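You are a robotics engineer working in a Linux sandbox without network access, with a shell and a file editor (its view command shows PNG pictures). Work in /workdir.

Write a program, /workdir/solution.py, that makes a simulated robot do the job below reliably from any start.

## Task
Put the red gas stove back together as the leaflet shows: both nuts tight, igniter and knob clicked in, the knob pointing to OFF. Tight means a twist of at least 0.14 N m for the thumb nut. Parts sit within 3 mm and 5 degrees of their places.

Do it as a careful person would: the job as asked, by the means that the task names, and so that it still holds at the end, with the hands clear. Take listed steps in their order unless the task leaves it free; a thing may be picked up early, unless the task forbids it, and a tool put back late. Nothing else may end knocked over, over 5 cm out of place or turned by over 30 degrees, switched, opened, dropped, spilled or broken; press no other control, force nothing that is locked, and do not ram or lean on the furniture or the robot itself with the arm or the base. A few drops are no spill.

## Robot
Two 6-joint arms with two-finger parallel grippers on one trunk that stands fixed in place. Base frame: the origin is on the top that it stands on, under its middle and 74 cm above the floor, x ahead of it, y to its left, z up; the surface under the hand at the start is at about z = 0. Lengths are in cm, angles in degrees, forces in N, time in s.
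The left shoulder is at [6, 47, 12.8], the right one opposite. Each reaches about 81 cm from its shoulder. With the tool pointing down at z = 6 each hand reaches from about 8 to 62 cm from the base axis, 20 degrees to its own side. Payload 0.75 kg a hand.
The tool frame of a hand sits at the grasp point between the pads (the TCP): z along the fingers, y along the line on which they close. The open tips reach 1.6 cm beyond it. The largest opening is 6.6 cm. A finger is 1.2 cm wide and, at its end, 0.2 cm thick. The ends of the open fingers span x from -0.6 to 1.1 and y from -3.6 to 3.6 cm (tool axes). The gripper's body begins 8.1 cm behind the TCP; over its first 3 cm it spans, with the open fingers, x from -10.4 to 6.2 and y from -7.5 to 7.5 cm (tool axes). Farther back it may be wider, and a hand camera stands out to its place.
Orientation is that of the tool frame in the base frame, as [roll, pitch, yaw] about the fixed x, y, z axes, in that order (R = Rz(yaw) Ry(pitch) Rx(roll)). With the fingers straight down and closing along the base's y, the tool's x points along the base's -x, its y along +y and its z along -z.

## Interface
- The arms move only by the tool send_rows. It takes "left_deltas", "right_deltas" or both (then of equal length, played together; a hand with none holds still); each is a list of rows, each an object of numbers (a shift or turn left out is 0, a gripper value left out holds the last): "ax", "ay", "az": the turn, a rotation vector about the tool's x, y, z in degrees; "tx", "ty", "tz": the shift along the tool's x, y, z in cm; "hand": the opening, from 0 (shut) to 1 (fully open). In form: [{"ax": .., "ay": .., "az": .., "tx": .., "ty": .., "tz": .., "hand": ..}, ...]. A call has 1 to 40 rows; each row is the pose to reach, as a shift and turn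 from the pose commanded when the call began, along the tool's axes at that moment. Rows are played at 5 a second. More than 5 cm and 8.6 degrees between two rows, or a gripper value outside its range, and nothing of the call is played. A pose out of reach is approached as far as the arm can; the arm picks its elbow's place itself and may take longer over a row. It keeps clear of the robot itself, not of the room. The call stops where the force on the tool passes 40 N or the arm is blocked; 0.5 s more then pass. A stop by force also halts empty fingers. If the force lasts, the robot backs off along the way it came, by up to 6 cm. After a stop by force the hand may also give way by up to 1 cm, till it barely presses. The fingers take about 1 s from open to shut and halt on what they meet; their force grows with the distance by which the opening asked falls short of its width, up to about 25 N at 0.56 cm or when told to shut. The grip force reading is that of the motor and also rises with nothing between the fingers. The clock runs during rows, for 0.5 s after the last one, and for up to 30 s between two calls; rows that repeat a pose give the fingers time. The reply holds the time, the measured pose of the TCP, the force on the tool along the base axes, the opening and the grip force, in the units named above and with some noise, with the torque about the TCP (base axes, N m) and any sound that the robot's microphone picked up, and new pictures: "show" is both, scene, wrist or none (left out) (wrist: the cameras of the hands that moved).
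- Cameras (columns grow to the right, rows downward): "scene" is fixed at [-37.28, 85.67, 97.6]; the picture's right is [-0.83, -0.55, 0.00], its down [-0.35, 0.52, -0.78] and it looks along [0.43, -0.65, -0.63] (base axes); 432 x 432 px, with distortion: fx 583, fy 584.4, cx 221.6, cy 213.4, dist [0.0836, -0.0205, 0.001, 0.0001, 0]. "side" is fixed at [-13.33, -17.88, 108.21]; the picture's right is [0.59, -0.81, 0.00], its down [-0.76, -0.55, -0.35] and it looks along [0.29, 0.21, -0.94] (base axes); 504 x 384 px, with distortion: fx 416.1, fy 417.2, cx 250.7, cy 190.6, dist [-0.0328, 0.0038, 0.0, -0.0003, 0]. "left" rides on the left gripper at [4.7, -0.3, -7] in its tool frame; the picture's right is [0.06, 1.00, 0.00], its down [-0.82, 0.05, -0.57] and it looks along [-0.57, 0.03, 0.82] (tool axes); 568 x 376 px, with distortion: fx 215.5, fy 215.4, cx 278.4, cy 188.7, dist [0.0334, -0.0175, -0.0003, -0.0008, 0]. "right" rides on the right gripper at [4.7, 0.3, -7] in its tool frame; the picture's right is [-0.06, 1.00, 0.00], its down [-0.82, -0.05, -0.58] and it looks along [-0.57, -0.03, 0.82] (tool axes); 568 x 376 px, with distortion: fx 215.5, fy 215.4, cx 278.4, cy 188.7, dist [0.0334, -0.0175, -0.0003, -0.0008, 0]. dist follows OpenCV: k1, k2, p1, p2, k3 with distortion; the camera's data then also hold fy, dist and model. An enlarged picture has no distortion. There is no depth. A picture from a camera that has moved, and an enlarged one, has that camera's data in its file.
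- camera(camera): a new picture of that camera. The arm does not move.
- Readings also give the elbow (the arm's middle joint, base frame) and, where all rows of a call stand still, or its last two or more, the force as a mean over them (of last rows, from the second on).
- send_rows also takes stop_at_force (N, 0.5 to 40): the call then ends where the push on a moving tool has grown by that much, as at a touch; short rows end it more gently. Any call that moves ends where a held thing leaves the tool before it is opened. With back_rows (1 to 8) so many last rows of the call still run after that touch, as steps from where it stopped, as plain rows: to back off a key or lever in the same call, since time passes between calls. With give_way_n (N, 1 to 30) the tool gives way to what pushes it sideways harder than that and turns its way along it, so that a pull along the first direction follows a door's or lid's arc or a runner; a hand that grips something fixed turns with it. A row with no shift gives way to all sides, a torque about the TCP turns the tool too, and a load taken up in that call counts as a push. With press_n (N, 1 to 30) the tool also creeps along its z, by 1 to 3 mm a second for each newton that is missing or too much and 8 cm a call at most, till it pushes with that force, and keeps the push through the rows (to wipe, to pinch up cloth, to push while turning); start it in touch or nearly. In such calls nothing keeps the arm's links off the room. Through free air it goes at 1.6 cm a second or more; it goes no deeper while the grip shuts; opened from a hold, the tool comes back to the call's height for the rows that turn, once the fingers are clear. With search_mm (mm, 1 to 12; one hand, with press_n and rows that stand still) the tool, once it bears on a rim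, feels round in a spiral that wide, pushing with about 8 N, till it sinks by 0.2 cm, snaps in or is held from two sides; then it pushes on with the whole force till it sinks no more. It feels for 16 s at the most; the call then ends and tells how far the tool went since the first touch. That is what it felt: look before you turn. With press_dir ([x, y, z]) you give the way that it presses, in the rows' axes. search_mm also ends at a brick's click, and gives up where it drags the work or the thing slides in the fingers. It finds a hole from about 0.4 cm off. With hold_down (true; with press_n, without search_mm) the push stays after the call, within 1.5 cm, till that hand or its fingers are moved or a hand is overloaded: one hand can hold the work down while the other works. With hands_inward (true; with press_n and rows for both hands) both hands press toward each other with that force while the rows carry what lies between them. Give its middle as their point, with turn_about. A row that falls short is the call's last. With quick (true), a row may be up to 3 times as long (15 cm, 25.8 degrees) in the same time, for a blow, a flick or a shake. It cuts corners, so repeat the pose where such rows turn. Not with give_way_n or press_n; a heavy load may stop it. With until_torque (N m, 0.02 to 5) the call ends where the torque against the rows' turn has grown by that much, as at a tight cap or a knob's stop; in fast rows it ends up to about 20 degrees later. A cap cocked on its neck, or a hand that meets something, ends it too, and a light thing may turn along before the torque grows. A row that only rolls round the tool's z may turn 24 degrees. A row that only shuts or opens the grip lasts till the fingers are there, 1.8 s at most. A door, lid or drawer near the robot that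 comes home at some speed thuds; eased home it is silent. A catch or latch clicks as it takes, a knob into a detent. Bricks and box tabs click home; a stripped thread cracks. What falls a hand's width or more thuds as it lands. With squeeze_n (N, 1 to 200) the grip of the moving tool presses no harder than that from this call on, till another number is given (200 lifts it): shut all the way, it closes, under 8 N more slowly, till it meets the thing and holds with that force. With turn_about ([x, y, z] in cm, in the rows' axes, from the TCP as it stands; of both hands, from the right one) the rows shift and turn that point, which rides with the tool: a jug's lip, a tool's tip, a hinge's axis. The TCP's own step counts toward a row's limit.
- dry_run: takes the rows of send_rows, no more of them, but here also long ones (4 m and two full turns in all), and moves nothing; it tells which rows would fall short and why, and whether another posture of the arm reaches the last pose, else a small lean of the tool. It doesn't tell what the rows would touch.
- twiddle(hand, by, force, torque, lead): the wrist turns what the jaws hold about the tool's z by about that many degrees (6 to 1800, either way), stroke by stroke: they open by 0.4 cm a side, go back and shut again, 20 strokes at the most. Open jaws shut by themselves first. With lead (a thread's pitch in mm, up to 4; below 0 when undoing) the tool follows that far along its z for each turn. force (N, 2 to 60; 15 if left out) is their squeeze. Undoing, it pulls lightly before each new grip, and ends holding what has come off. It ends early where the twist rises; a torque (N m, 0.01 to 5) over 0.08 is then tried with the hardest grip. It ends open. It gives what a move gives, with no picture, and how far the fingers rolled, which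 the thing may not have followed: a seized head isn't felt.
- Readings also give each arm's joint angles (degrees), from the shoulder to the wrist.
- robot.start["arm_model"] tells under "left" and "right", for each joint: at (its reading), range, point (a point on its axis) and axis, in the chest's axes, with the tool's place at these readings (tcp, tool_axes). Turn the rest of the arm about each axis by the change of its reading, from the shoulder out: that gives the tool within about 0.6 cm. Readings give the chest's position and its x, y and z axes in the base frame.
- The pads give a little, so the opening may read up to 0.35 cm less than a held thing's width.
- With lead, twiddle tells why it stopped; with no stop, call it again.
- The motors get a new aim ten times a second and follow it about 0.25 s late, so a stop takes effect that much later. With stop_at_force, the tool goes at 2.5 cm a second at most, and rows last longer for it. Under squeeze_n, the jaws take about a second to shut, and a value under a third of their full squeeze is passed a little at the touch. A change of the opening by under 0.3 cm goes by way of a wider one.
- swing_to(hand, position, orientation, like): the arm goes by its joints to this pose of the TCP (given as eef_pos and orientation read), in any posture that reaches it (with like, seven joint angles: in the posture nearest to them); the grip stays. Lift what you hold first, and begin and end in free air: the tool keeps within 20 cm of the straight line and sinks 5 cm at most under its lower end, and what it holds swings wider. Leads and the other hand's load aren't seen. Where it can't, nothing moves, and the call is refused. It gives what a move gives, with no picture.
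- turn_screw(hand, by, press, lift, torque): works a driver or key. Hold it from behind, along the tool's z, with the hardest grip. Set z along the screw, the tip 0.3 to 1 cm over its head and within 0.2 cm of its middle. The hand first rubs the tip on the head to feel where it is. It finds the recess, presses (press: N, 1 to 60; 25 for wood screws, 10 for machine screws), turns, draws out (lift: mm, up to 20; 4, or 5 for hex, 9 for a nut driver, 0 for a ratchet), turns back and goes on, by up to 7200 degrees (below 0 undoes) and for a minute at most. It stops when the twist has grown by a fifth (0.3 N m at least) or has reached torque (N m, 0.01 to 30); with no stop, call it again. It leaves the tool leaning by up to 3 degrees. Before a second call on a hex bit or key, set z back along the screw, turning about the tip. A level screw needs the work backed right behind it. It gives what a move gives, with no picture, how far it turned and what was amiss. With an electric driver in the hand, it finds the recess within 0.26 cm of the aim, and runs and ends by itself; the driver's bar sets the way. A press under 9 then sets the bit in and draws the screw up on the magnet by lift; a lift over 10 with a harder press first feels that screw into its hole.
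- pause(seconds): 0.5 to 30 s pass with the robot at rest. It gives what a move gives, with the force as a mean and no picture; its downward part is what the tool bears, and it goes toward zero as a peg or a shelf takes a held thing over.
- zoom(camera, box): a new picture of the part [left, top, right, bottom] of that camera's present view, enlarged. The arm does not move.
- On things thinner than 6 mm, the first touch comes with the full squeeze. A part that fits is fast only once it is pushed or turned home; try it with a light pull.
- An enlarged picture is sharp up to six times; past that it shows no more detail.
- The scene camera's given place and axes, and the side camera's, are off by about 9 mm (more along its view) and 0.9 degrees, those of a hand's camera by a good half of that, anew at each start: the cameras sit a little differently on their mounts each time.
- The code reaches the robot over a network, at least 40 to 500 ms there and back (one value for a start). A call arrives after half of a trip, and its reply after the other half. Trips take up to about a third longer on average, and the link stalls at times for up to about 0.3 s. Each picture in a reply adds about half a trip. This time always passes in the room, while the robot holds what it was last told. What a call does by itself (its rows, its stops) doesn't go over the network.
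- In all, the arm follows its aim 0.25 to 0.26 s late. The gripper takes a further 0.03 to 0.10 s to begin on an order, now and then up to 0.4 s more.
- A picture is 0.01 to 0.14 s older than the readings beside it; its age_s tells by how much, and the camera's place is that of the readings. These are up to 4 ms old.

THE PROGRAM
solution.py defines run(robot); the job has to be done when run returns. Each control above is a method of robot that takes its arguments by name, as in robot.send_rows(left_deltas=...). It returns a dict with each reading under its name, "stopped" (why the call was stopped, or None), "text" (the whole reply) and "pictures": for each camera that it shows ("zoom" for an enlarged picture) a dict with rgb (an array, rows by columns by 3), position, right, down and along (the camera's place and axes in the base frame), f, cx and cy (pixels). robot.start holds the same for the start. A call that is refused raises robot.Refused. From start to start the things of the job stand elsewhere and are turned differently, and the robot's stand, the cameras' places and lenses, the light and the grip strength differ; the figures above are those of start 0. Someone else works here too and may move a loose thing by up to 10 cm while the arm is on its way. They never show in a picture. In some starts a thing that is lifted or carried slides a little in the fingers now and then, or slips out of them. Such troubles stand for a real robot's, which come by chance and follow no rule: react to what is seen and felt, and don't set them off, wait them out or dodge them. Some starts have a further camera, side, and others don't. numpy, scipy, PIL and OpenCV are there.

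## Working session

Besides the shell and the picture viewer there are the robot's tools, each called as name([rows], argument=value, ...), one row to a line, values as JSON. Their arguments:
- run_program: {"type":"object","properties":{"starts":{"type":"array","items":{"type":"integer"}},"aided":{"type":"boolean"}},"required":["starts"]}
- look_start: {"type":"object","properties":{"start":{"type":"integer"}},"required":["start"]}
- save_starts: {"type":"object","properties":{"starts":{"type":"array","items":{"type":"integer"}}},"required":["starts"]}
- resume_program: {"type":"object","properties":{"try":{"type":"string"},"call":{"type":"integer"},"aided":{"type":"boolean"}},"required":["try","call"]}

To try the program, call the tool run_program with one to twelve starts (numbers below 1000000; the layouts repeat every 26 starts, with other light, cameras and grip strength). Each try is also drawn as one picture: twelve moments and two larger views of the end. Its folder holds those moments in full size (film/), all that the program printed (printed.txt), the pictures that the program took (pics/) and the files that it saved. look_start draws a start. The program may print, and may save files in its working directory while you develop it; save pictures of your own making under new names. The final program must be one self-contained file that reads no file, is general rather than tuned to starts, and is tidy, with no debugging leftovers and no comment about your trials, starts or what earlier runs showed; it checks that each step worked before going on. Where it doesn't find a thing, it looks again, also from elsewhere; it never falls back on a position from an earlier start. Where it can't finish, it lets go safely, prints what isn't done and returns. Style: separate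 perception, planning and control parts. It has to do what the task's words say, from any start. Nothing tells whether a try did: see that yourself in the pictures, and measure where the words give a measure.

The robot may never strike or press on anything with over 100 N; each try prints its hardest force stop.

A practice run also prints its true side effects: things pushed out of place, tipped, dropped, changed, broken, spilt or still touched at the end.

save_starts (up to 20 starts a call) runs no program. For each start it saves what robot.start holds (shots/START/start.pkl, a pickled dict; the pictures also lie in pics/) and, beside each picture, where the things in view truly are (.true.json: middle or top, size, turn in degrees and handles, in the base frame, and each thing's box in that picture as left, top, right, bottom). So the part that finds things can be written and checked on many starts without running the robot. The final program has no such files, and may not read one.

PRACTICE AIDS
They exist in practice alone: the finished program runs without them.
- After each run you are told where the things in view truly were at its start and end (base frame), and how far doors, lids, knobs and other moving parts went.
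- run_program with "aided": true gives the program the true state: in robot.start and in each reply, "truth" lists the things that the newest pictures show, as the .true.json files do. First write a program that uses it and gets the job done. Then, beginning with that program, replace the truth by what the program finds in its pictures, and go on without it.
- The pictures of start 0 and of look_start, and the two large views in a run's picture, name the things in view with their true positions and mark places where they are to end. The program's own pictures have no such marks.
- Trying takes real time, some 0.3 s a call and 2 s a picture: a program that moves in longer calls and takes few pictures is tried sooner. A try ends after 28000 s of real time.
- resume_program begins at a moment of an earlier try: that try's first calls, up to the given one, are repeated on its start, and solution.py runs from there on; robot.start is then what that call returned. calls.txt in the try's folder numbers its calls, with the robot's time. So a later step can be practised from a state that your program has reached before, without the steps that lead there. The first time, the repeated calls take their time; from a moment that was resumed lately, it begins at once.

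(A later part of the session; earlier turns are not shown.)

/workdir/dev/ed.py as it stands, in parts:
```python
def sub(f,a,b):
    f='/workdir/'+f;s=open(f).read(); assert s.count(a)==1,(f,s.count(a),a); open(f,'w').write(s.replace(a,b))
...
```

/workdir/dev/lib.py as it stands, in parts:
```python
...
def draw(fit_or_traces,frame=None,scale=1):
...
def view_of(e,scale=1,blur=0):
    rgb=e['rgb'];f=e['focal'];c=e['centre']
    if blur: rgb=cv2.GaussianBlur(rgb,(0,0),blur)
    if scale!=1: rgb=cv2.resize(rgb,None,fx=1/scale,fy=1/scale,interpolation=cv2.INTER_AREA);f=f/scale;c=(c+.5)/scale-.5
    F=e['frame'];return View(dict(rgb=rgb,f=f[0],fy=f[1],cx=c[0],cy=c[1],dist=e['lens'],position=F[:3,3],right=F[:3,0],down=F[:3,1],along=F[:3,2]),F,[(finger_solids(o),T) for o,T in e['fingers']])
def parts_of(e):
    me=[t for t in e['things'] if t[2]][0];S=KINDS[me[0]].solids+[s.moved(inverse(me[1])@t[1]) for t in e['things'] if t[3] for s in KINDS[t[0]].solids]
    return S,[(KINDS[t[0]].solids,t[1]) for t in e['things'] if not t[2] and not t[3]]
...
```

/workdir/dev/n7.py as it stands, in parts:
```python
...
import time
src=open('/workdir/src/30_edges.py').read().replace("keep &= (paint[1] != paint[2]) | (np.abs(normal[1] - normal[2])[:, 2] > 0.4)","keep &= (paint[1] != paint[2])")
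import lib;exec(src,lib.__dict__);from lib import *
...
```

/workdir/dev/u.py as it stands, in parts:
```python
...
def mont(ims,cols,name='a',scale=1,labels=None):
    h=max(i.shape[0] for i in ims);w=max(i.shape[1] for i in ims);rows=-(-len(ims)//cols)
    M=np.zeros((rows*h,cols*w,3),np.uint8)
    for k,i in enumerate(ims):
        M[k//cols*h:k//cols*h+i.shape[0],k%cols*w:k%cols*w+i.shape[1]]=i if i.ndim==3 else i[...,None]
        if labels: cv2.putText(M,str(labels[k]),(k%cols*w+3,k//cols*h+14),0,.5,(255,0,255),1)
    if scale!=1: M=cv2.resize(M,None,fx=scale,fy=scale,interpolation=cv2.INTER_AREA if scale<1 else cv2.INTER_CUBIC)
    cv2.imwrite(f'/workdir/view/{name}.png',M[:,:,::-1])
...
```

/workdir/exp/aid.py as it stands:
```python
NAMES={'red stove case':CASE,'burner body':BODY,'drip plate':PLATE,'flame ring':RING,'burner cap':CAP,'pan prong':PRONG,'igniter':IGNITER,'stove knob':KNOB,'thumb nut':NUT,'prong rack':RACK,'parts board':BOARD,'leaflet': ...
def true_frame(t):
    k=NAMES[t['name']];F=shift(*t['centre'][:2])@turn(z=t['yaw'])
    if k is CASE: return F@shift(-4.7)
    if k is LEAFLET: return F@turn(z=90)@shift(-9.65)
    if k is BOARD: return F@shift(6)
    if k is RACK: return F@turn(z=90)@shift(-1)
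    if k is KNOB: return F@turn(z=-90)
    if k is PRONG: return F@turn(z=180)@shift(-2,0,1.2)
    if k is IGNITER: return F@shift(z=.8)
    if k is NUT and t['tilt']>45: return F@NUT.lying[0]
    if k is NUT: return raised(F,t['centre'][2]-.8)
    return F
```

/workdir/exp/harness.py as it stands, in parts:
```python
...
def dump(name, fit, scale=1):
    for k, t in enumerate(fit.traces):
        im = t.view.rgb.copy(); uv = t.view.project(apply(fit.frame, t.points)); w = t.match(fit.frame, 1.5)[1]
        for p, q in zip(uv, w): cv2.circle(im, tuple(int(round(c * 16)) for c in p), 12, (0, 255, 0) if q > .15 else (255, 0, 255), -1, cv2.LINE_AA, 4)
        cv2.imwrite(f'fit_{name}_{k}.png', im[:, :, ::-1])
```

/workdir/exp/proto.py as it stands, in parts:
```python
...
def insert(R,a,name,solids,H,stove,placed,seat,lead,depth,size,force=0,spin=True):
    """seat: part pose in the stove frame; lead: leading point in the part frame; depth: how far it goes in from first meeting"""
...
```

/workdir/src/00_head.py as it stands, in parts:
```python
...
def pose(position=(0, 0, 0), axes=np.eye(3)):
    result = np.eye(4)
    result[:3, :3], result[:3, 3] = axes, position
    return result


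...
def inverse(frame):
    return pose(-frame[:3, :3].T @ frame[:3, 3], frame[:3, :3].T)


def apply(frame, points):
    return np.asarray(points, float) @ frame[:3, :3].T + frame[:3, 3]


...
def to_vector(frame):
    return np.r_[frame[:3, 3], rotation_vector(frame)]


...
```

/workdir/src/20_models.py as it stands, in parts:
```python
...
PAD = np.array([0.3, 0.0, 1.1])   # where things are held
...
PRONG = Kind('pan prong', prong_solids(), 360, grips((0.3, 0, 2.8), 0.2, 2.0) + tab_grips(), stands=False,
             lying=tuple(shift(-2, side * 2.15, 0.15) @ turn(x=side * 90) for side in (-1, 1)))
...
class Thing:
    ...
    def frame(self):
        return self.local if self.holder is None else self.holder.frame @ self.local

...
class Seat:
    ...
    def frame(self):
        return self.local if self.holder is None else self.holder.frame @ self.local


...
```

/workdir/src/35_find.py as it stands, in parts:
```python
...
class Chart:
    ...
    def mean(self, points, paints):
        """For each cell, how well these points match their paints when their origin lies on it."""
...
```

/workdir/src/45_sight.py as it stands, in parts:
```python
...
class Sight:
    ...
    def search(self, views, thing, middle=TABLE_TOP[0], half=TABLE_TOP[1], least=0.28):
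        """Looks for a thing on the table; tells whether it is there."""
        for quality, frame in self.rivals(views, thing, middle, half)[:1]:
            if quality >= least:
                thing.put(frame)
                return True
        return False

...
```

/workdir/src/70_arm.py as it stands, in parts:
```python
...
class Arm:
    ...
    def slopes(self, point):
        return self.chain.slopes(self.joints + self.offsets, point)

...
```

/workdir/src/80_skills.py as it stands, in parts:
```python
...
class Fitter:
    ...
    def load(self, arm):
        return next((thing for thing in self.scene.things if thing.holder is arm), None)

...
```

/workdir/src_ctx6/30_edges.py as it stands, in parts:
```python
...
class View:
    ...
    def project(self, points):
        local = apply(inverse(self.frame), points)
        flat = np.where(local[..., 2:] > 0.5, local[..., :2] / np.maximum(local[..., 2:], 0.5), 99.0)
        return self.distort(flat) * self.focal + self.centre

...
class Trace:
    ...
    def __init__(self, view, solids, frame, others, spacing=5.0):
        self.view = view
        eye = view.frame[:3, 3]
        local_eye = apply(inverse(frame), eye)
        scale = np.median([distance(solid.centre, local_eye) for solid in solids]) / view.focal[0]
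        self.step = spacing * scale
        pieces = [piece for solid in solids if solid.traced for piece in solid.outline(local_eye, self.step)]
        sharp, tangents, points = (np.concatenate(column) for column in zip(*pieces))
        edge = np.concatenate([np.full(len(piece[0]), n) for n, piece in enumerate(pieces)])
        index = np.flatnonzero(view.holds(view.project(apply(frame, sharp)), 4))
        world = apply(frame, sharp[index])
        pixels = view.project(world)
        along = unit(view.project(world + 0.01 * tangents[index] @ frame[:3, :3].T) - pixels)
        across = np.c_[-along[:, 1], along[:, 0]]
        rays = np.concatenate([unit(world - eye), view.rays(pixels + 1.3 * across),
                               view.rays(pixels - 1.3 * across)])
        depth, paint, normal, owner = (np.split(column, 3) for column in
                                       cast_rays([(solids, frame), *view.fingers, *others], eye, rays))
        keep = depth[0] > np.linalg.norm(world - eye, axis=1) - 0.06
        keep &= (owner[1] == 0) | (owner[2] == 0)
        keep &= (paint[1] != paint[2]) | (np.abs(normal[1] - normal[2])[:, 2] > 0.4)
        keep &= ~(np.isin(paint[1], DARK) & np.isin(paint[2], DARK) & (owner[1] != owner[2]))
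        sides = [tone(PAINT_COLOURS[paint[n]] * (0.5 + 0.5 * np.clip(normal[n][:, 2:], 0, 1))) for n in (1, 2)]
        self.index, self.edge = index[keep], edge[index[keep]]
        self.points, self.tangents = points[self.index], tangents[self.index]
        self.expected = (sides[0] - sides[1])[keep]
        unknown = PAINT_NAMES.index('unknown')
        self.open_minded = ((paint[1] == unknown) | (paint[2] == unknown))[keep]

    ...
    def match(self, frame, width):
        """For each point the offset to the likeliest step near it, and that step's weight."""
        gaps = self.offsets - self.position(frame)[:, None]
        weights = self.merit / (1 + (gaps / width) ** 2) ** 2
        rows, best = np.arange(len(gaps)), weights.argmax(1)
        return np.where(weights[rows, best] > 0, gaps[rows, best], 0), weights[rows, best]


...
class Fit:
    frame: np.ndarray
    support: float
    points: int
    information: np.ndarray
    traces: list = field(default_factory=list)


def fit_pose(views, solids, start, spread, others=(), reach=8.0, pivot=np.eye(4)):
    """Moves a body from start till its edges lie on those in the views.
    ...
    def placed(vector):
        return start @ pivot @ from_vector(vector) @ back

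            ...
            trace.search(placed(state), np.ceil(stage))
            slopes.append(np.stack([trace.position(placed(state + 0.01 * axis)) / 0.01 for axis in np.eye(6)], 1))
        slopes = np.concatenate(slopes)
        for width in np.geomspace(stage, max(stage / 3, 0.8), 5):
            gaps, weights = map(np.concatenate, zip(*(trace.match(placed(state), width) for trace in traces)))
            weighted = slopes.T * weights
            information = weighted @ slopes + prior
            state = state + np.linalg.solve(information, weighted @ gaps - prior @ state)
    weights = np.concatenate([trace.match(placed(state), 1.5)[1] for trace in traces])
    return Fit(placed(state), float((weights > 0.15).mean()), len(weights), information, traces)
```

View /workdir/view/a.png

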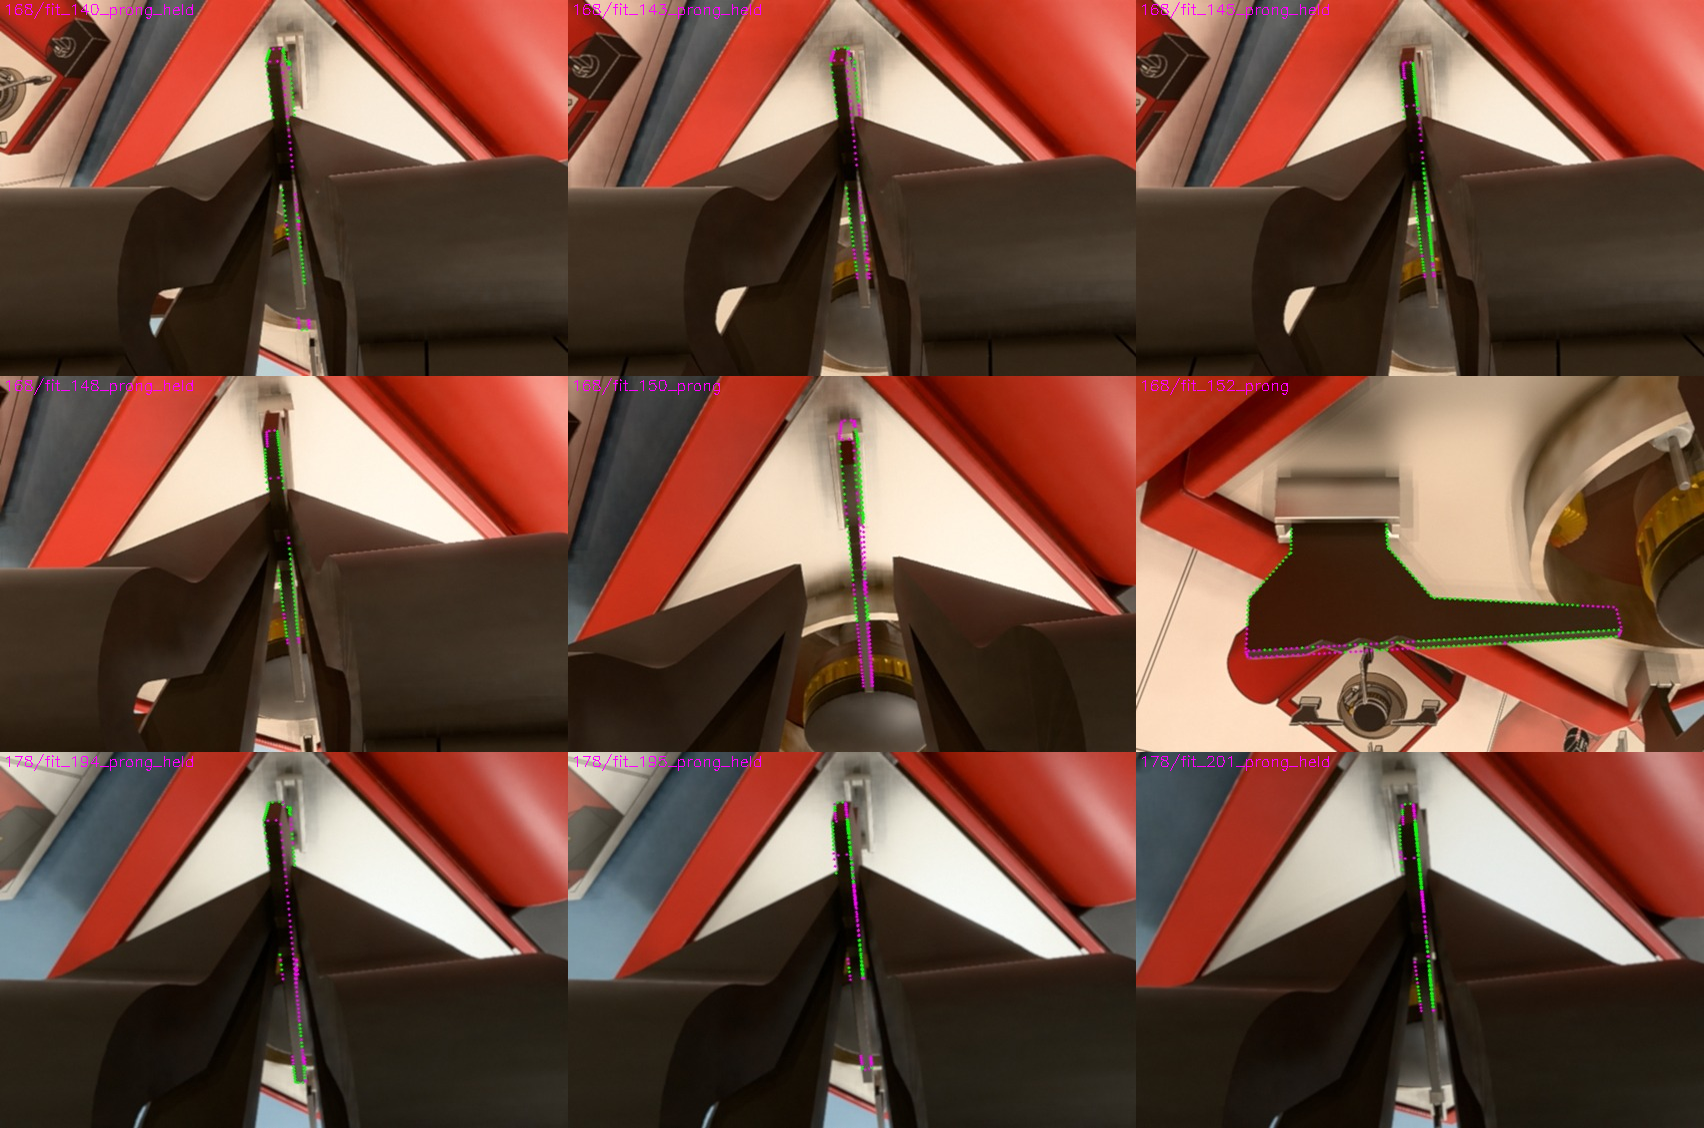

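```bash
cd /workdir; ls runs | tr '\n' ' '; python3 - <<'EOF'
import glob,re,numpy as np,collections
S=collections.defaultdict(list)
for f in sorted(glob.glob('runs/*/dev.txt')):
    L=open(f).read().splitlines()
    for i,l in enumerate(L):
        m=re.search(r'held (\w+) (\w+) \[(.*)\|(.*)\]',l)
        if m and 'fit' not in l:
            v=np.array((m[3]+' '+m[4]).split(),float);S[m[1]].append(v)
            if np.abs(v[:3]).max()>.2 or np.abs(v[3:]).max()>4.5: print(f.split('/')[1],l.strip()[:80],'|',re.search(r'fit \d+ \w+ \S+',L[i-1])[0])
for k,v in S.items(): print(k,len(v),np.percentile(np.abs(v),90,axis=0).round(2))
EOF
```

```text
003_start8 005_start8 006_start8 007_start8 008_start34 008_start8 009_start34 009_start60 009_start8 010_start8 011_start8 012_start104 012_start105 012_start106 012_start107 012_start108 012_start109 012_start110 012_start111 012_start115 012_start120 012_start127 012_start129 013_start0 013_start1 013_start8 014_start0 014_start1 014_start8 015_start130 015_start131 015_start132 015_start133 015_start134 015_start135 015_start136 015_start137 015_start138 015_start139 015_start140 015_start143 016_start137 017_start135 017_start144 017_start145 017_start146 017_start147 017_start148 017_start149 017_start150 017_start151 017_start153 017_start154 017_start156 018_start8 019_start12 020_start167 020_start168 020_start178 020_start181 014_start0 86   285   held nut True [0.17 0.00 0.52|-0.2 1.7 -0.1] | fit 30 nut 0.60/266
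014_start0 94   322   held nut True [-0.20 -0.01 -0.34|0.2 -1.4 0.0] | fit 32 nut 0.59/310
014_start0 101   356   held nut True [0.06 0.01 0.61|-1.6 -0.1 0.0] | fit 34 nut 0.57/314
014_start0 109   392   held nut True [-0.07 0.00 0.25|0.9 4.6 -0.3] | fit 36 nut 0.50/300
014_start0 139   514   held nut True [0.27 0.01 0.14|-0.6 -23.9 0.8] | fit 43 nut 0.47/463
014_start1 86   251   held nut True [-0.04 0.01 0.21|-0.5 -0.9 0.0] | fit 30 nut 0.63/300
014_start1 105   288   held nut True [0.06 0.00 0.08|0.8 5.3 -0.0] | fit 33 nut 0.50/323
014_start8 133   348   held nut True [0.00 0.00 0.24|0.4 -0.1 -0.0] | fit 36 nut 0.76/306
014_start8 155   392   held nut True [0.11 -0.00 0.32|-0.2 0.7 0.0] | fit 40 nut 0.73/275
014_start8 274   683   held nut True [0.06 -0.03 0.81|1.0 -0.2 -0.0] | fit 84 nut 0.64/119
014_start8 277   704   held nut True [0.30 -0.00 -0.02|-0.0 -1.1 -0.0] | fit 86 nut 0.74/19
015_start131 257   730   held nut True [-0.05 0.03 0.02|0.8 5.1 0.0] | fit 72 nut 0.62/305
015_start134 171   516   held nut True [0.09 -0.00 0.53|-0.7 -11.8 -0.0] | fit 53 nut 0.34/308
015_start140 152   375   held nut True [-0.05 0.03 0.13|-3.8 5.0 0.0] | fit 46 nut 0.67/316
015_start143 293   854   held nut True [-0.54 0.07 0.19|-5.2 -16.2 -0.0] | fit 83 nut 0.32/380
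017_start135 327   911   held plate True [0.06 0.01 -0.21|0.1 -0.5 1.0] | fit 84 plate 0.84/212
017_start144 48   169   held body True [0.00 0.02 0.20|-0.3 0.0 -5.0] | fit 14 body 0.75/341
017_start145 496  1163   held plate True [0.02 0.01 0.55|-1.7 -0.7 1.7] | fit 114 plate 0.68/346
017_start145 539  1258   held plate True [0.22 -0.01 0.35|0.8 0.5 4.2] | fit 123 plate 0.78/321
017_start146 46   160   held body True [-0.02 0.01 0.22|0.2 0.2 2.0] | fit 14 body 0.76/407
017_start146 483  1241   held prong True [-1.03 0.12 0.19|-0.4 9.9 -1.0] | fit 143 prong 0.56/99
017_start151 64   255   held nut True [0.09 0.02 0.22|0.2 -1.3 -0.0] | fit 23 nut 0.69/274
017_start154 46   172   held body True [0.04 0.00 0.01|-0.3 -7.8 0.5] | fit 14 body 0.72/229
017_start154 331   820   held plate True [-0.08 0.01 0.00|-0.1 -4.7 -0.2] | fit 96 plate 0.72/188
020_start168 420  1108   held prong True [-0.54 -0.14 0.34|3.4 11.4 1.0] | fit 145 prong 0.81/172
020_start168 455  1217   held prong True [0.46 0.04 -0.02|0.7 9.4 3.5] | fit 163 prong 0.67/153
020_start178 338  1001   held prong True [0.05 -0.07 0.08|2.6 8.8 1.1] | fit 117 prong 0.69/175
020_start178 375  1065   held prong True [-0.23 -0.03 -0.06|1.5 -13.1 -0.9] | fit 130 prong 0.65/193
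020_start178 413  1168   held prong True [0.76 -0.07 0.87|1.8 34.8 -2.1] | fit 151 prong 0.58/139
020_start178 439  1250   held prong True [-0.00 -0.12 0.24|4.4 -3.7 1.2] | fit 163 prong 0.67/192
020_start178 494  1415   held prong True [-0.14 -0.10 -0.26|4.5 8.6 0.5] | fit 195 prong 0.55/178
020_start181 237   673   held nut True [0.15 0.02 -0.30|-3.8 -25.9 -0.1] | fit 69 nut 0.46/515
igniter 62 [0.04 0.02 0.07 0.3  0.6  0.09]
body 60 [0.03 0.01 0.06 0.3  0.3  0.32]
nut 191 [0.08 0.02 0.14 1.1  1.6  0.  ]
plate 76 [0.04 0.02 0.04 0.75 2.05 1.7 ]
ring 18 [0.04 0.02 0.04 0.56 0.72 0.03]
cap 14 [0.03 0.03 0.05 0.3  1.3  0.  ]
prong 68 [0.08 0.06 0.09 2.19 5.17 1.  ]
knob 6 [0.03 0.04 0.06 0.9  1.05 1.1 ]
```

```bash
cd /workdir; cat src/10_solids.py src/40_calibration.py src/50_chain.py; grep -n "\.edge\b" src/*.py
```

```text
# ======================================================================================
# Solids: shapes that can be hit by rays and that know their outline
# ======================================================================================

PAINTS = {
    'table': (110, 145, 165), 'red': (190, 45, 30), 'steel': (190, 186, 172),
    'cast': (130, 126, 115), 'floor': (88, 75, 58), 'black': (44, 41, 36),
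    'brass': (190, 150, 25), 'wood': (180, 132, 62), 'white': (222, 220, 214),
    'copper': (200, 105, 30), 'finger': (32, 29, 25), 'unknown': (128, 128, 128),
}
PAINT_NAMES = list(PAINTS)
PAINT_COLOURS = np.array(list(PAINTS.values()), float)
DARK = [PAINT_NAMES.index(name) for name in ('black', 'finger')]


class Block:
    """A convex solid given by its corners; bevel is the radius of its edges, bore that of a hole down its middle."""

    def __init__(self, corners, paint, bevel=0.0, traced=True, bore=0.0):
        self.corners, self.bore = np.asarray(corners, float), bore
        self.paint, self.bevel, self.traced = PAINT_NAMES.index(paint), bevel, traced
        hull = ConvexHull(self.corners)
        normals = hull.equations[:, :3]
        self.planes = np.unique(hull.equations.round(6), axis=0)
        edges = {}
        for i, neighbours in enumerate(hull.neighbors):
            for j in neighbours:
                if j > i and normals[i] @ normals[j] < 0.9999:
                    ends = tuple(sorted(set(hull.simplices[i]) & set(hull.simplices[j])))
                    edges[ends] = (normals[i], normals[j])
        self.edges = [(*self.corners[list(ends)], *edges[ends]) for ends in sorted(edges)]
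        self.centre = self.corners.mean(0)
        self.radius = np.linalg.norm(self.corners - self.centre, axis=1).max()

    def moved(self, frame):
        return Block(apply(frame, self.corners), PAINT_NAMES[self.paint], self.bevel, self.traced, self.bore)

    def gap(self, points):
        """How far points are outside; below zero within."""
        outside = (points @ self.planes[:, :3].T + self.planes[:, 3]).max(1)
        return np.maximum(outside, self.bore - self.off_middle(points)) if self.bore else outside

    def off_middle(self, points):
        return np.linalg.norm((points - self.centre)[:, :2], axis=1)

    def skin(self, step):
        return np.concatenate([np.linspace(a, b, int(distance(a, b) / step) + 2) for a, b, _, _ in self.edges])

    def hit(self, eye, rays):
        normals = self.planes[:, :3]
        slope = rays @ normals.T
        reach = -(normals @ eye + self.planes[:, 3]) / np.where(np.abs(slope) < 1e-12, 1e-12, slope)
        enter = np.where(slope <= -1e-12, reach, -np.inf)
        leave = np.where(slope > -1e-12, reach, np.inf).min(1)
        depth = enter.max(1)
        found = (depth < leave) & (depth > 0)
        if self.bore:
            found[found] = self.off_middle(eye + depth[found, None] * rays[found]) > self.bore
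        return np.where(found, depth, np.inf), normals[enter.argmax(1)]

    def outline(self, eye, step):
        """Yields (points on the sharp edge, tangents, points as they appear) for each edge."""
        for a, b, first, second in self.edges:
            facing = int(first @ (eye - a) > 0) + int(second @ (eye - a) > 0)
            if facing == 0:
                continue
            count = max(1, int(distance(a, b) / step + 0.37))
            points = a + np.outer((np.arange(count) + 0.5) / count, b - a)
            tangents = np.tile(unit(b - a), (count, 1))
            seen = points
            if self.bevel and facing == 1:
                outward = unit(np.cross(b - a, a - eye))
                outward *= np.sign(outward @ (first + second))
                seen = points + self.bevel * (outward - (first + second) / (1 + first @ second))
            yield points, tangents, seen


class Lathe:
    """A solid of revolution about an upright axis; its (radius, z) profile runs anticlockwise."""

    bevel = 0.0

    def __init__(self, profile, paint, at=(0, 0), traced=True):
        self.profile = np.asarray(profile, float)
        self.paint, self.traced = PAINT_NAMES.index(paint), traced
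        self.axis = np.array([at[0], at[1], 0.0])
        low, high = self.profile[:, 1].min(), self.profile[:, 1].max()
        self.centre = self.axis + UP * (low + high) / 2
        self.radius = np.hypot(self.profile[:, 0].max(), (high - low) / 2)

    def moved(self, frame):
        """This solid under a frame that stands upright."""
        x, y, z = apply(frame, self.axis)
        return Lathe(self.profile + (0, z), PAINT_NAMES[self.paint], (x, y), self.traced)

    def gap(self, points):
        flat = np.c_[np.linalg.norm((points - self.axis)[:, :2], axis=1), points[:, 2]]
        offset, run = flat[:, None] - self.profile[:-1], np.diff(self.profile, axis=0)
        share = np.clip((offset * run).sum(2) / (run * run).sum(1), 0, 1)
        nearest = np.linalg.norm(offset - share[..., None] * run, axis=2).min(1)
        level = offset[..., 1] / np.where(run[:, 1] == 0, 1e-9, run[:, 1])
        walls_outside = ((level >= 0) & (level < 1) & (level * run[:, 0] > offset[..., 0])).sum(1)
        return np.where(walls_outside % 2, -nearest, nearest)

    def skin(self, step):
        return np.concatenate([points for points, _, _ in self.outline(self.axis + 100 * UP, step)])

    def hit(self, eye, rays):
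        eye = eye - self.axis
        best, normals = np.full(len(rays), np.inf), np.zeros((len(rays), 3))
        climb = np.where(np.abs(rays[:, 2]) < 1e-9, 1e-9, rays[:, 2])
        for (r0, z0), (r1, z1) in zip(self.profile, self.profile[1:]):
            if abs(z1 - z0) < 1e-6:
                roots = [(z0 - eye[2]) / climb]
            else:
                taper = (r1 - r0) / (z1 - z0)
                level = r0 + taper * (eye[2] - z0)
                a = (rays[:, :2] ** 2).sum(1) - (taper * climb) ** 2
                a = np.where(np.abs(a) < 1e-12, 1e-12, a)
                b = rays[:, :2] @ eye[:2] - taper * level * climb
                square = b * b - a * (eye[:2] @ eye[:2] - level ** 2)
                root = np.sqrt(np.abs(square))
                roots = [np.where(square > 0, (-b + sign * root) / a, -1.0) for sign in (-1, 1)]
            outward, upward = unit((z1 - z0, r0 - r1))
            for depth in roots:
                points = eye + depth[:, None] * rays
                radius = np.hypot(points[:, 0], points[:, 1])
                found = ((depth > 0) & (depth < best)
                         & (radius > min(r0, r1) - 1e-5) & (radius < max(r0, r1) + 1e-5)
                         & (points[:, 2] > min(z0, z1) - 1e-5) & (points[:, 2] < max(z0, z1) + 1e-5))
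                best[found] = depth[found]
                normals[found, :2] = outward * unit(points[found, :2])
                normals[found, 2] = upward
        return best, normals

    def outline(self, eye, step):
        eye = eye - self.axis
        closed = np.array_equal(self.profile[0], self.profile[-1])
        for radius, z in self.profile[int(closed):]:
            if radius > 0:
                count = max(12, int(2 * np.pi * radius / step))
                angle = np.arange(count) * 2 * np.pi / count
                cos, sin = np.cos(angle), np.sin(angle)
                points = self.axis + np.c_[radius * cos, radius * sin, np.full(count, z)]
                yield points, np.c_[-sin, cos, np.zeros(count)], points
        for (r0, z0), (r1, z1) in zip(self.profile, self.profile[1:]):
            if z1 - z0 < 0.05:
                continue
            cos = (r0 + (r1 - r0) / (z1 - z0) * (eye[2] - z0)) / max(np.hypot(*eye[:2]), 1e-6)
            if abs(cos) >= 1:
                continue
            count = max(1, int((z1 - z0) / step + 0.37))
            for sign in (-1, 1):
                angle = np.arctan2(eye[1], eye[0]) + sign * np.arccos(cos)
                radial = np.array([np.cos(angle), np.sin(angle), 0.0])
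                a, b = (r0 + 0.002) * radial + z0 * UP, (r1 + 0.002) * radial + z1 * UP
                points = self.axis + a + np.outer((np.arange(count) + 0.5) / count, b - a)
                yield points, np.tile(unit(b - a), (count, 1)), points


def box(x, y, z, paint, frame=np.eye(4), **options):
    return Block(apply(frame, list(itertools.product(x, y, z))), paint, **options)


def slab(outline, y, paint, **options):
    """A convex (x, z) outline drawn out along y."""
    return Block([(x, side, z) for x, z in outline for side in y], paint, **options)


def rod(radius, z, paint, **options):
    return Lathe([(0, z[0]), (radius, z[0]), (radius, z[1]), (0, z[1])], paint, **options)


def cast_rays(bodies, eye, rays):
    """Depth, paint, normal and body number of what each unit ray meets first, else of the table."""
    with np.errstate(divide='ignore'):
        depth = np.where(rays[:, 2] < 0, (eye[2] + 1.0) / -rays[:, 2], np.inf)
    paint, owner = np.zeros(len(rays), int), np.full(len(rays), -1)
    normal = np.tile(UP, (len(rays), 1))
    for number, (solids, frame) in enumerate(bodies):
        origin, local = apply(inverse(frame), eye), rays @ frame[:3, :3]
        for solid in solids:
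            offset = solid.centre - origin
            near = np.flatnonzero(offset @ offset - (local @ offset) ** 2 <= solid.radius ** 2 + 1e-6)
            if len(near):
                reach, facing = solid.hit(origin, local[near])
                first = reach < depth[near]
                near = near[first]
                depth[near], paint[near], owner[near] = reach[first], solid.paint, number
                normal[near] = facing[first] @ frame[:3, :3].T
    return depth, paint, normal, owner


def least_gap(points, bodies, enough):
    """The smallest gap between the points and the bodies or the table; wider than enough counts as enough."""
    least = min(enough, points[:, 2].min())
    for solids, frame in bodies:
        local = apply(inverse(frame), points)
        for solid in solids:
            near = local[((local - solid.centre) ** 2).sum(1) < (solid.radius + max(least, 0)) ** 2]
            if len(near):
                least = min(least, solid.gap(near).min())
    return least


# ======================================================================================
# Perception: calibrating an arm and its camera
# ======================================================================================

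def best_fit(views, solids, starts, spread, others=(), reach=8.0, enough=0.75, **options):
    """The best of the fits from several starts; the first that is good enough ends the search."""
    best = None
    for start in starts:
        fit = fit_pose(views, solids, start, spread, others, reach, **options)
        if best is None or fit.support * np.sqrt(fit.points) > best.support * np.sqrt(best.points):
            best = fit
        if best.support >= enough:
            break
    return best


def around(frame, step):
    """The frame itself, then eight frames beside it."""
    moves = sorted(itertools.product((0, -step, step), repeat=2), key=np.linalg.norm)
    return [shift(*move) @ frame for move in moves]


def find_fingers(pictures, mount, opening):
    """The camera's pose in the tool's frame, from the fingers' outline in pictures taken at several places."""
    tool = shift(z=50) @ turn(x=180)
    brightest = np.max([picture['rgb'] for picture in pictures], axis=0)
    view = View(dict(pictures[0], rgb=brightest), tool @ mount)
    fit = best_fit([view], finger_solids(opening), around(tool, 0.6), (0.5, 0.5, 0.5, 0.5, 0.5, 0.5),
                   reach=12, enough=1.0)
    return inverse(fit.frame) @ view.frame, fit


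def spot_stove(view, guess):
    """Fits the empty stove in a view whose camera may be some degrees off."""
    spread = (2, 2, 2, 4, 4, 4)
    fit = best_fit([view], CASE.solids, around(guess, 1.2), spread, reach=16, enough=0.6)
    if fit.support < 0.55:
        chart = Chart([view], [], guess[:2, 3], (32, 32), 1.0)
        for place in chart.candidates(CASE.solids, np.eye(4), list(range(0, 360, 10)), 360, 3):
            rival = best_fit([view], CASE.solids, around(place, 1.2), spread, reach=16, enough=0.6)
            fit = max(fit, rival, key=lambda entry: entry.support)
    return fit


def whitener(information, floor):
    """Turns a pose's error into independent errors of unit size."""
    covariance = np.linalg.inv(information) + np.diag(np.repeat(floor, 3) ** 2.0)
    return np.linalg.cholesky(np.linalg.inv(covariance)).T


def calibrate(chain, mount, finger_fit, sightings, stove):
    """Joint offsets, camera mount and stove pose that best explain (joints, stove in camera, fit) sightings."""
    doubt = np.r_[0.5, 0.5, 0.5, 1.5, 1.5, 1.5, np.full(6, np.inf), np.inf, np.inf, 0.1, 0.05, 0.05, np.inf]
    finger_weight = whitener(finger_fit.information, (0.03, 0.05))
    weights = [whitener(fit.information, (0.05, 0.12)) for _, _, fit in sightings]

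    def errors(state):
        camera = inverse(from_vector(state[6:12])) @ mount
        placed = stove @ from_vector(state[12:])
        seen = [weight @ to_vector(inverse(chain.forward(joints + state[:6]) @ camera @ sight) @ placed)
                for (joints, sight, _), weight in zip(sightings, weights)]
        return np.concatenate([state / doubt, finger_weight @ state[6:12], *seen])

    state = least_squares(errors, np.zeros(18), loss='soft_l1', f_scale=2.0).x
    return state[:6], inverse(from_vector(state[6:12])) @ mount, stove @ from_vector(state[12:])


# ======================================================================================
# Planning: the arms' kinematics
# ======================================================================================

class Chain:
    """One arm. Its joints: waist, shoulder (0 = upright), elbow (0 = straight), roll, pitch, roll."""

    LOWEST = np.array([-170, -85, 12, -170, 12, -168])
    HIGHEST = np.array([170, 77, 163, 170, 123, 168])

    def __init__(self, model, chest):
        shoulder, elbow, wrist = (np.array(model['point'][n]) for n in (1, 3, 5))
        self.shoulder = shoulder + chest
        self.links = distance(shoulder, elbow), distance(elbow, wrist), distance(wrist, model['tcp'])

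    def frames(self, joints):
        """The poses of the elbow, the wrist and the tool."""
        elbow = pose(self.shoulder) @ turn(z=joints[0]) @ turn(y=joints[1]) @ shift(z=self.links[0])
        wrist = elbow @ turn(y=joints[2]) @ shift(z=self.links[1])
        return elbow, wrist, wrist @ turn(z=joints[3]) @ turn(y=joints[4]) @ pose(
            self.links[2] * UP, rotation(joints[5] * UP))

    def forward(self, joints):
        return self.frames(joints)[2]

    def solve(self, tool):
        """The joints for a pose of the tool, elbow up; beyond its reach the elbow comes out straight."""
        upper, fore, hand = self.links
        wrist = tool[:3, 3] - hand * tool[:3, 2] - self.shoulder
        bend = np.arccos(np.clip((wrist @ wrist - upper ** 2 - fore ** 2) / (2 * upper * fore), -1, 1))
        lean = np.arctan2(np.hypot(*wrist[:2]), wrist[2]) - np.arctan2(fore * np.sin(bend), upper + fore * np.cos(bend))
        waist = heading(wrist)
        rest = (rotation(waist * UP) @ rotation((0, np.degrees(lean + bend), 0))).T @ tool[:3, :3]
        return np.r_[waist, np.degrees([lean, bend, np.arctan2(rest[1, 2], rest[0, 2]),
                                        np.arccos(np.clip(rest[2, 2], -1, 1)), np.arctan2(rest[2, 1], -rest[2, 0])])]

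    def room(self, joints):
        """Degrees left to the nearest joint limit."""
        return float(np.minimum(joints - self.LOWEST, self.HIGHEST - joints).min())

    def slopes(self, joints, point):
        """How a point of the tool shifts for each degree of each joint (3 x 6)."""
        here = apply(self.forward(joints), point)
        return np.array([apply(self.forward(joints + 0.1 * axis), point) - here for axis in np.eye(6)]).T / 0.1
src/30_edges.py:87:        self.index, self.edge = index[keep], edge[index[keep]]
```

```bash
cd /workdir/dev; cat > q1.py <<'EOF'
from lib import *
D=[]
for d in sorted(glob.glob('/workdir/runs/*/fits.pkl')):
    try: F=pickle.load(open(d,'rb'))
    except Exception as e: continue
    local=None;last=None
    for e in F:
        if e['name']=='prong': local=None
        if e['name']=='prong_held' and e['call']!=last:
            last=e['call'];tool=e['fingers'][0][1]
            if local is None: local=inverse(tool)@e['start']
            D.append(dict(e,run=d.split('/')[-2],true=tool@local,tool=tool))
pickle.dump(D,open('heldprongs.pkl','wb'));print(len(D),set(e['run'] for e in D))
EOF
OMP_NUM_THREADS=1 python3 q1.py
cat > q2.py <<'EOF'
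from lib import *
D=pickle.load(open('heldprongs.pkl','rb'))[::4]
ims=[]
for e in D[:12]:
    v=view_of(e);S,O=parts_of(e)
    piv=inverse(e['true'])@e['tool']@pose(PAD)
    f=fit_pose([v],PRONG.solids,e['true'],(0.1,.06,.1,1,2,2),O,10,piv)
    im=draw(f,scale=1)[0];c=int(v.project(apply(e['true'],(0,0,3)))[0]);im=im[:,c-60:c+60];raw=v.rgb[:,c-60:c+60]
    ims.append(np.hstack([im,np.clip(255*(raw/255)**.6,0,255).astype(np.uint8)]));print(e['run'],e['n'],'%.2f'%f.support,f.points,v.focal[0])
mont(ims,6,scale=1.25)
EOF
OMP_NUM_THREADS=1 python3 q2.py
```

```text
68 {'014_start8', '020_start168', '017_start148', '020_start178', '017_start146', '017_start149', '017_start150'}
014_start8 130 0.84 104 215.5
017_start146 129 0.97 91 357.2
017_start148 142 0.98 50 215.5
017_start148 168 0.78 63 340.9
017_start149 116 0.92 39 215.5
017_start149 142 0.54 130 363.3
017_start149 161 0.62 77 342.3
017_start150 110 0.72 107 215.5
017_start150 131 0.81 77 392.7
017_start150 157 0.78 166 354.0
020_start168 129 0.59 148 321.1
020_start168 162 0.46 125 371.7
```

View /workdir/view/a.png

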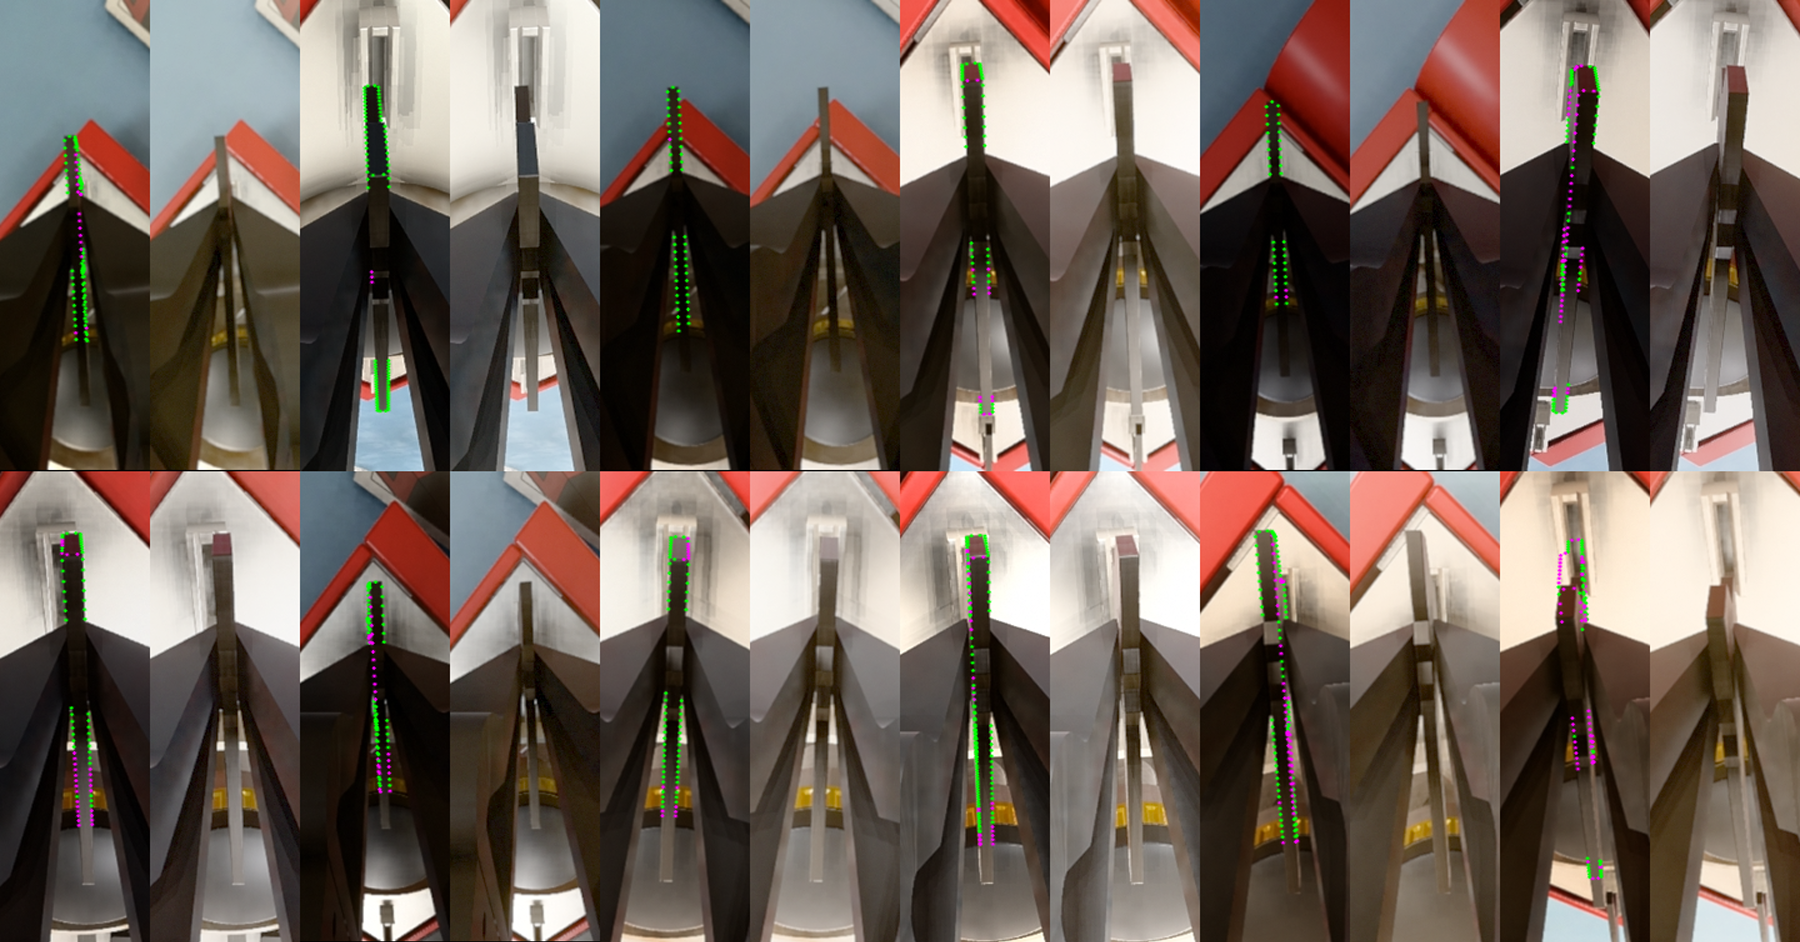

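```bash
cd /workdir; python3 - <<'EOF'
import sys;sys.path.insert(0,'dev')
from u import *
for run in ('020_start181','020_start168','020_start178'):
    L=load(run);last=None
    for i,e in enumerate(L):
        for t in e['r'].get('truth') or ():
            if t['name']=='red stove case':
                v=np.r_[t['centre'][:2],t['yaw']]
                if last is None or np.abs(v-last).max()>.25: print(run,i+1,v);last=v
L=load('020_start181')
for i in list(range(186,204))+list(range(243,256)):
    e=L[i];r=e['r'];a=e['args']
    for h in ('left','right'):
        if h+'_deltas' in a: print(i+1,h,'az %.0f'%a[h+'_deltas'][-1]['az'],a[h+'_deltas'][-1].get('hand'),a.get('until_torque'),r[h+'_joint angles'][-1],r[h+'_width'],r[h+'_wrist_torque'],r[h+'_ft_force'],(r.get('stopped') or '')[:70])
    if e['name']=='swing_to': print(i+1,'swing')
EOF
```

```text
020_start181 1 [37.6  7.6 98. ]
020_start181 238 [36.8  7.  97. ]
020_start181 243 [36.5  6.8 96. ]
020_start181 245 [37.8  9.3 95. ]
020_start181 251 [38.9  8.  84. ]
020_start181 252 [38.6  7.8 84. ]
020_start168 1 [ 38.9  -7.3 -95. ]
020_start168 228 [ 38.8  -7.6 -95. ]
020_start178 1 [ 38.2  -6.4 -83. ]
020_start178 148 [ 38.3  -6.3 -84. ]
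020_start178 254 [ 38.5  -6.3 -85. ]
187 left az -70 0.41363636363636364 None 90.1 2.71 [0.1, 0.03, -0.03] [0.1, -0.2, 0.6] 
188 left az 0 None None 90.1 2.71 [-0.04, -0.09, 0.0] [-5.8, 6.2, -2.9] 
189 left az 70 0.0 0.16 20.4 2.03 [0.25, 0.14, 0.0] [4.7, -5.6, 1.0] 
190 left az -70 0.41363636363636364 None 90.0 2.69 [0.15, 0.18, -0.02] [8.3, -8.1, 1.6] 
192 left az 70 0.0 0.16 20.6 2.02 [0.17, 0.05, 0.06] [6.9, -7.9, 0.7] 
193 left az -70 0.41363636363636364 None 90.1 2.7 [-0.02, 0.07, 0.01] [1.2, -1.5, -1.0] 
194 left az 70 0.0 0.16 20.5 2.03 [-0.28, -0.09, 0.09] [-14.5, 14.5, -2.0] 
195 left az -70 0.41363636363636364 None 90.1 2.69 [-0.09, 0.04, -0.01] [-1.3, 1.9, -1.3] 
196 left az 70 0.0 0.16 53.3 1.99 [0.17, 0.25, -0.11] [0.2, -0.8, 1.2] stopped in row 4 (left hand): the torque grew by the amount asked; the
197 left az -37 0.41363636363636364 None 90.6 2.71 [0.15, 0.06, -0.06] [3.7, -4.9, 1.2] 
199 swing
200 left az -0 None None 90.6 2.71 [0.22, 0.12, -0.02] [8.8, -8.7, 2.3] 
201 left az 35 0.0 0.16 89.2 2.02 [0.19, 0.22, -0.05] [3.9, -5.9, 0.2] stopped in row 3 (left hand): the torque grew by the amount asked; the
202 left az 34 0.41363636363636364 None 56.0 2.71 [0.03, 0.04, -0.03] [-3.2, 3.1, 0.2] 
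203 left az 0 0.5151515151515151 None 56.0 3.41 [-0.07, -0.17, 0.02] [-5.2, 5.2, -1.4] 
204 swing
244 right az 0 None None 21.7 2.07 [0.16, -0.11, -0.02] [-2.6, -6.0, -0.7] 
245 right az 0 None None 21.4 2.07 [0.05, -0.05, 0.03] [-5.4, -10.1, -0.8] 
246 right az -0 None None 21.7 2.07 [0.18, -0.06, -0.01] [-3.6, -7.0, -0.3] 
247 right az 0 None None 21.9 2.07 [0.16, -0.1, 0.0] [-1.4, -2.5, 0.6] 
248 right az 0 None None 21.9 2.07 [0.19, -0.03, 0.0] [0.2, 0.8, -1.4] 
249 right az -0 None None 21.8 2.07 [-0.13, 0.14, -0.03] [6.1, 11.6, -3.1] 
250 right az 0 None None 22.0 2.07 [-0.09, 0.26, -0.02] [6.2, 6.2, 1.7] 
251 right az 70 0.0 0.16 72.6 2.07 [0.17, -0.06, -0.02] [-6.0, -9.2, -0.3] stopped in row 5 (right hand): the torque grew by the amount asked; th
252 right az -50 0.41363636363636364 None 22.5 2.65 [0.14, 0.08, -0.2] [-0.5, -8.1, -1.1] 
254 right az 0 0.5151515151515151 None 22.0 3.38 [-0.17, 0.11, -0.06] [4.1, 5.4, 1.5] 
255 swing
256 right az 0 None None 22.0 3.39 [-0.02, 0.08, 0.03] [-3.2, -6.1, 0.6] 
```

```bash
cd /workdir/dev; cat ed.py; python3 - <<'EOF'
from ed import *
sub('30_edges.py',"""        edge = np.concatenate([np.full(len(piece[0]), n) for n, piece in enumerate(pieces)])
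""","")
sub('30_edges.py',"""        self.index, self.edge = index[keep], edge[index[keep]]
""","""        self.index = index[keep]
""")
sub('30_edges.py',"""    information: np.ndarray
    traces: list = field(default_factory=list)
""","""    information: np.ndarray
    proof: float = 0.0  # how many of the pose's six freedoms the pictures bear out
    traces: list = field(default_factory=list)
""")
sub('30_edges.py',"""    weights = np.concatenate([trace.match(placed(state), 1.5)[1] for trace in traces])
    return Fit(placed(state), float((weights > 0.15).mean()), len(weights), information, traces)
""","""    found = np.concatenate([trace.match(placed(state), 1.5)[1] for trace in traces]) > 0.15
    leverage = (slopes @ np.linalg.inv(slopes.T @ slopes + 2 * prior) * slopes).sum(1)
    return Fit(placed(state), float(found.mean()), len(found), information, leverage @ found, traces)
""")
EOF
cat > q3.py <<'EOF'
from lib import *
import re
D=pickle.load(open('heldprongs.pkl','rb'))
D=[e for e in D if not (e['run']=='020_start168' and e['n']>160) and not (e['run']=='020_start178' and 140<e['n']<160)]
mode=sys.argv[1]
if mode=='nocrease':
    src=open('/workdir/src/30_edges.py').read().replace(" & (owner[1] != owner[2]))",")");exec(src)
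R=[]
for e in D:
    v=view_of(e);S,O=parts_of(e);P=e['tool']@pose(PAD);T=e['true']
    piv=inverse(T)@P
    f=fit_pose([v],PRONG.solids,T,(0.1,.06,.1,1,2,2),O,10,piv)
    row=[f.support,f.points,f.proof,*to_vector(inverse(P)@f.frame@inverse(T)@P)]
    R.append(row)
R=np.array(R);print(mode,len(R));print('support pct',np.percentile(R[:,0],[0,5,25,50]).round(2),'points',np.percentile(R[:,1],[0,5,50]),'proof',np.percentile(R[:,2],[0,5,25,50]).round(2));print(np.percentile(np.abs(R[:,3:]),[50,90,100],axis=0).round(2))
EOF
(OMP_NUM_THREADS=1 python3 q3.py base & OMP_NUM_THREADS=1 python3 q3.py nocrease; wait)
```

```text
def sub(f,a,b):
    f='/workdir/'+f;s=open(f).read(); assert s.count(a)==1,(f,s.count(a),a); open(f,'w').write(s.replace(a,b))
def between(f,a,b,new):
    """replace from the start of a up to (not including) b; b=None: to the end"""
    f='/workdir/'+f;s=open(f).read(); assert s.count(a)==1,(f,s.count(a),a); i=s.index(a); j=len(s) if b is None else s.index(b,i+1); open(f,'w').write(s[:i]+new+s[j:])Traceback (most recent call last):
  File "<stdin>", line 2, in <module>
  File "/workdir/dev/ed.py", line 2, in sub
    f='/workdir/'+f;s=open(f).read(); assert s.count(a)==1,(f,s.count(a),a); open(f,'w').write(s.replace(a,b))
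                      ~~~~^^^
FileNotFoundError: [Errno 2] No such file or directory: '/workdir/30_edges.py'
Traceback (most recent call last):
  File "/workdir/dev/q3.py", line 13, in <module>
    row=[f.support,f.points,f.proof,*to_vector(inverse(P)@f.frame@inverse(T)@P)]
                            ^^^^^^^
AttributeError: 'Fit' object has no attribute 'proof'
Traceback (most recent call last):
  File "/workdir/dev/q3.py", line 13, in <module>
    row=[f.support,f.points,f.proof,*to_vector(inverse(P)@f.frame@inverse(T)@P)]
                            ^^^^^^^
AttributeError: 'Fit' object has no attribute 'proof'
```

```bash
cd /workdir/dev; cp -r ../src ../src_ctx7; python3 - <<'EOF'
from ed import *
sub('src/30_edges.py',"""        edge = np.concatenate([np.full(len(piece[0]), n) for n, piece in enumerate(pieces)])
""","")
sub('src/30_edges.py',"""        self.index, self.edge = index[keep], edge[index[keep]]
""","""        self.index = index[keep]
""")
sub('src/30_edges.py',"""    information: np.ndarray
    traces: list = field(default_factory=list)
""","""    information: np.ndarray
    proof: float = 0.0  # how many of the pose's six freedoms the pictures bear out
    traces: list = field(default_factory=list)
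""")
sub('src/30_edges.py',"""    weights = np.concatenate([trace.match(placed(state), 1.5)[1] for trace in traces])
    return Fit(placed(state), float((weights > 0.15).mean()), len(weights), information, traces)
""","""    found = np.concatenate([trace.match(placed(state), 1.5)[1] for trace in traces]) > 0.15
    leverage = (slopes @ np.linalg.inv(slopes.T @ slopes + 2 * prior) * slopes).sum(1)
    return Fit(placed(state), float(found.mean()), len(found), information, leverage @ found, traces)
""")
EOF
(OMP_NUM_THREADS=1 python3 q3.py base & OMP_NUM_THREADS=1 python3 q3.py nocrease; wait)
```

```text
nocrease 61
support pct [0.49 0.61 0.67 0.77] points [39. 47. 86.] proof [1.88 2.34 2.93 3.66]
[[0.03 0.02 0.02 0.26 0.44 0.45]
 [0.08 0.06 0.05 1.24 1.07 1.38]
 [0.14 0.1  0.12 3.95 1.61 1.99]]
base 61
support pct [0.35 0.4  0.54 0.62] points [ 39.  47. 123.] proof [1.36 1.55 2.7  3.18]
[[0.03 0.01 0.02 0.26 0.58 0.38]
 [0.08 0.06 0.07 1.24 0.99 0.96]
 [0.14 0.1  0.12 3.94 1.85 1.45]]
```

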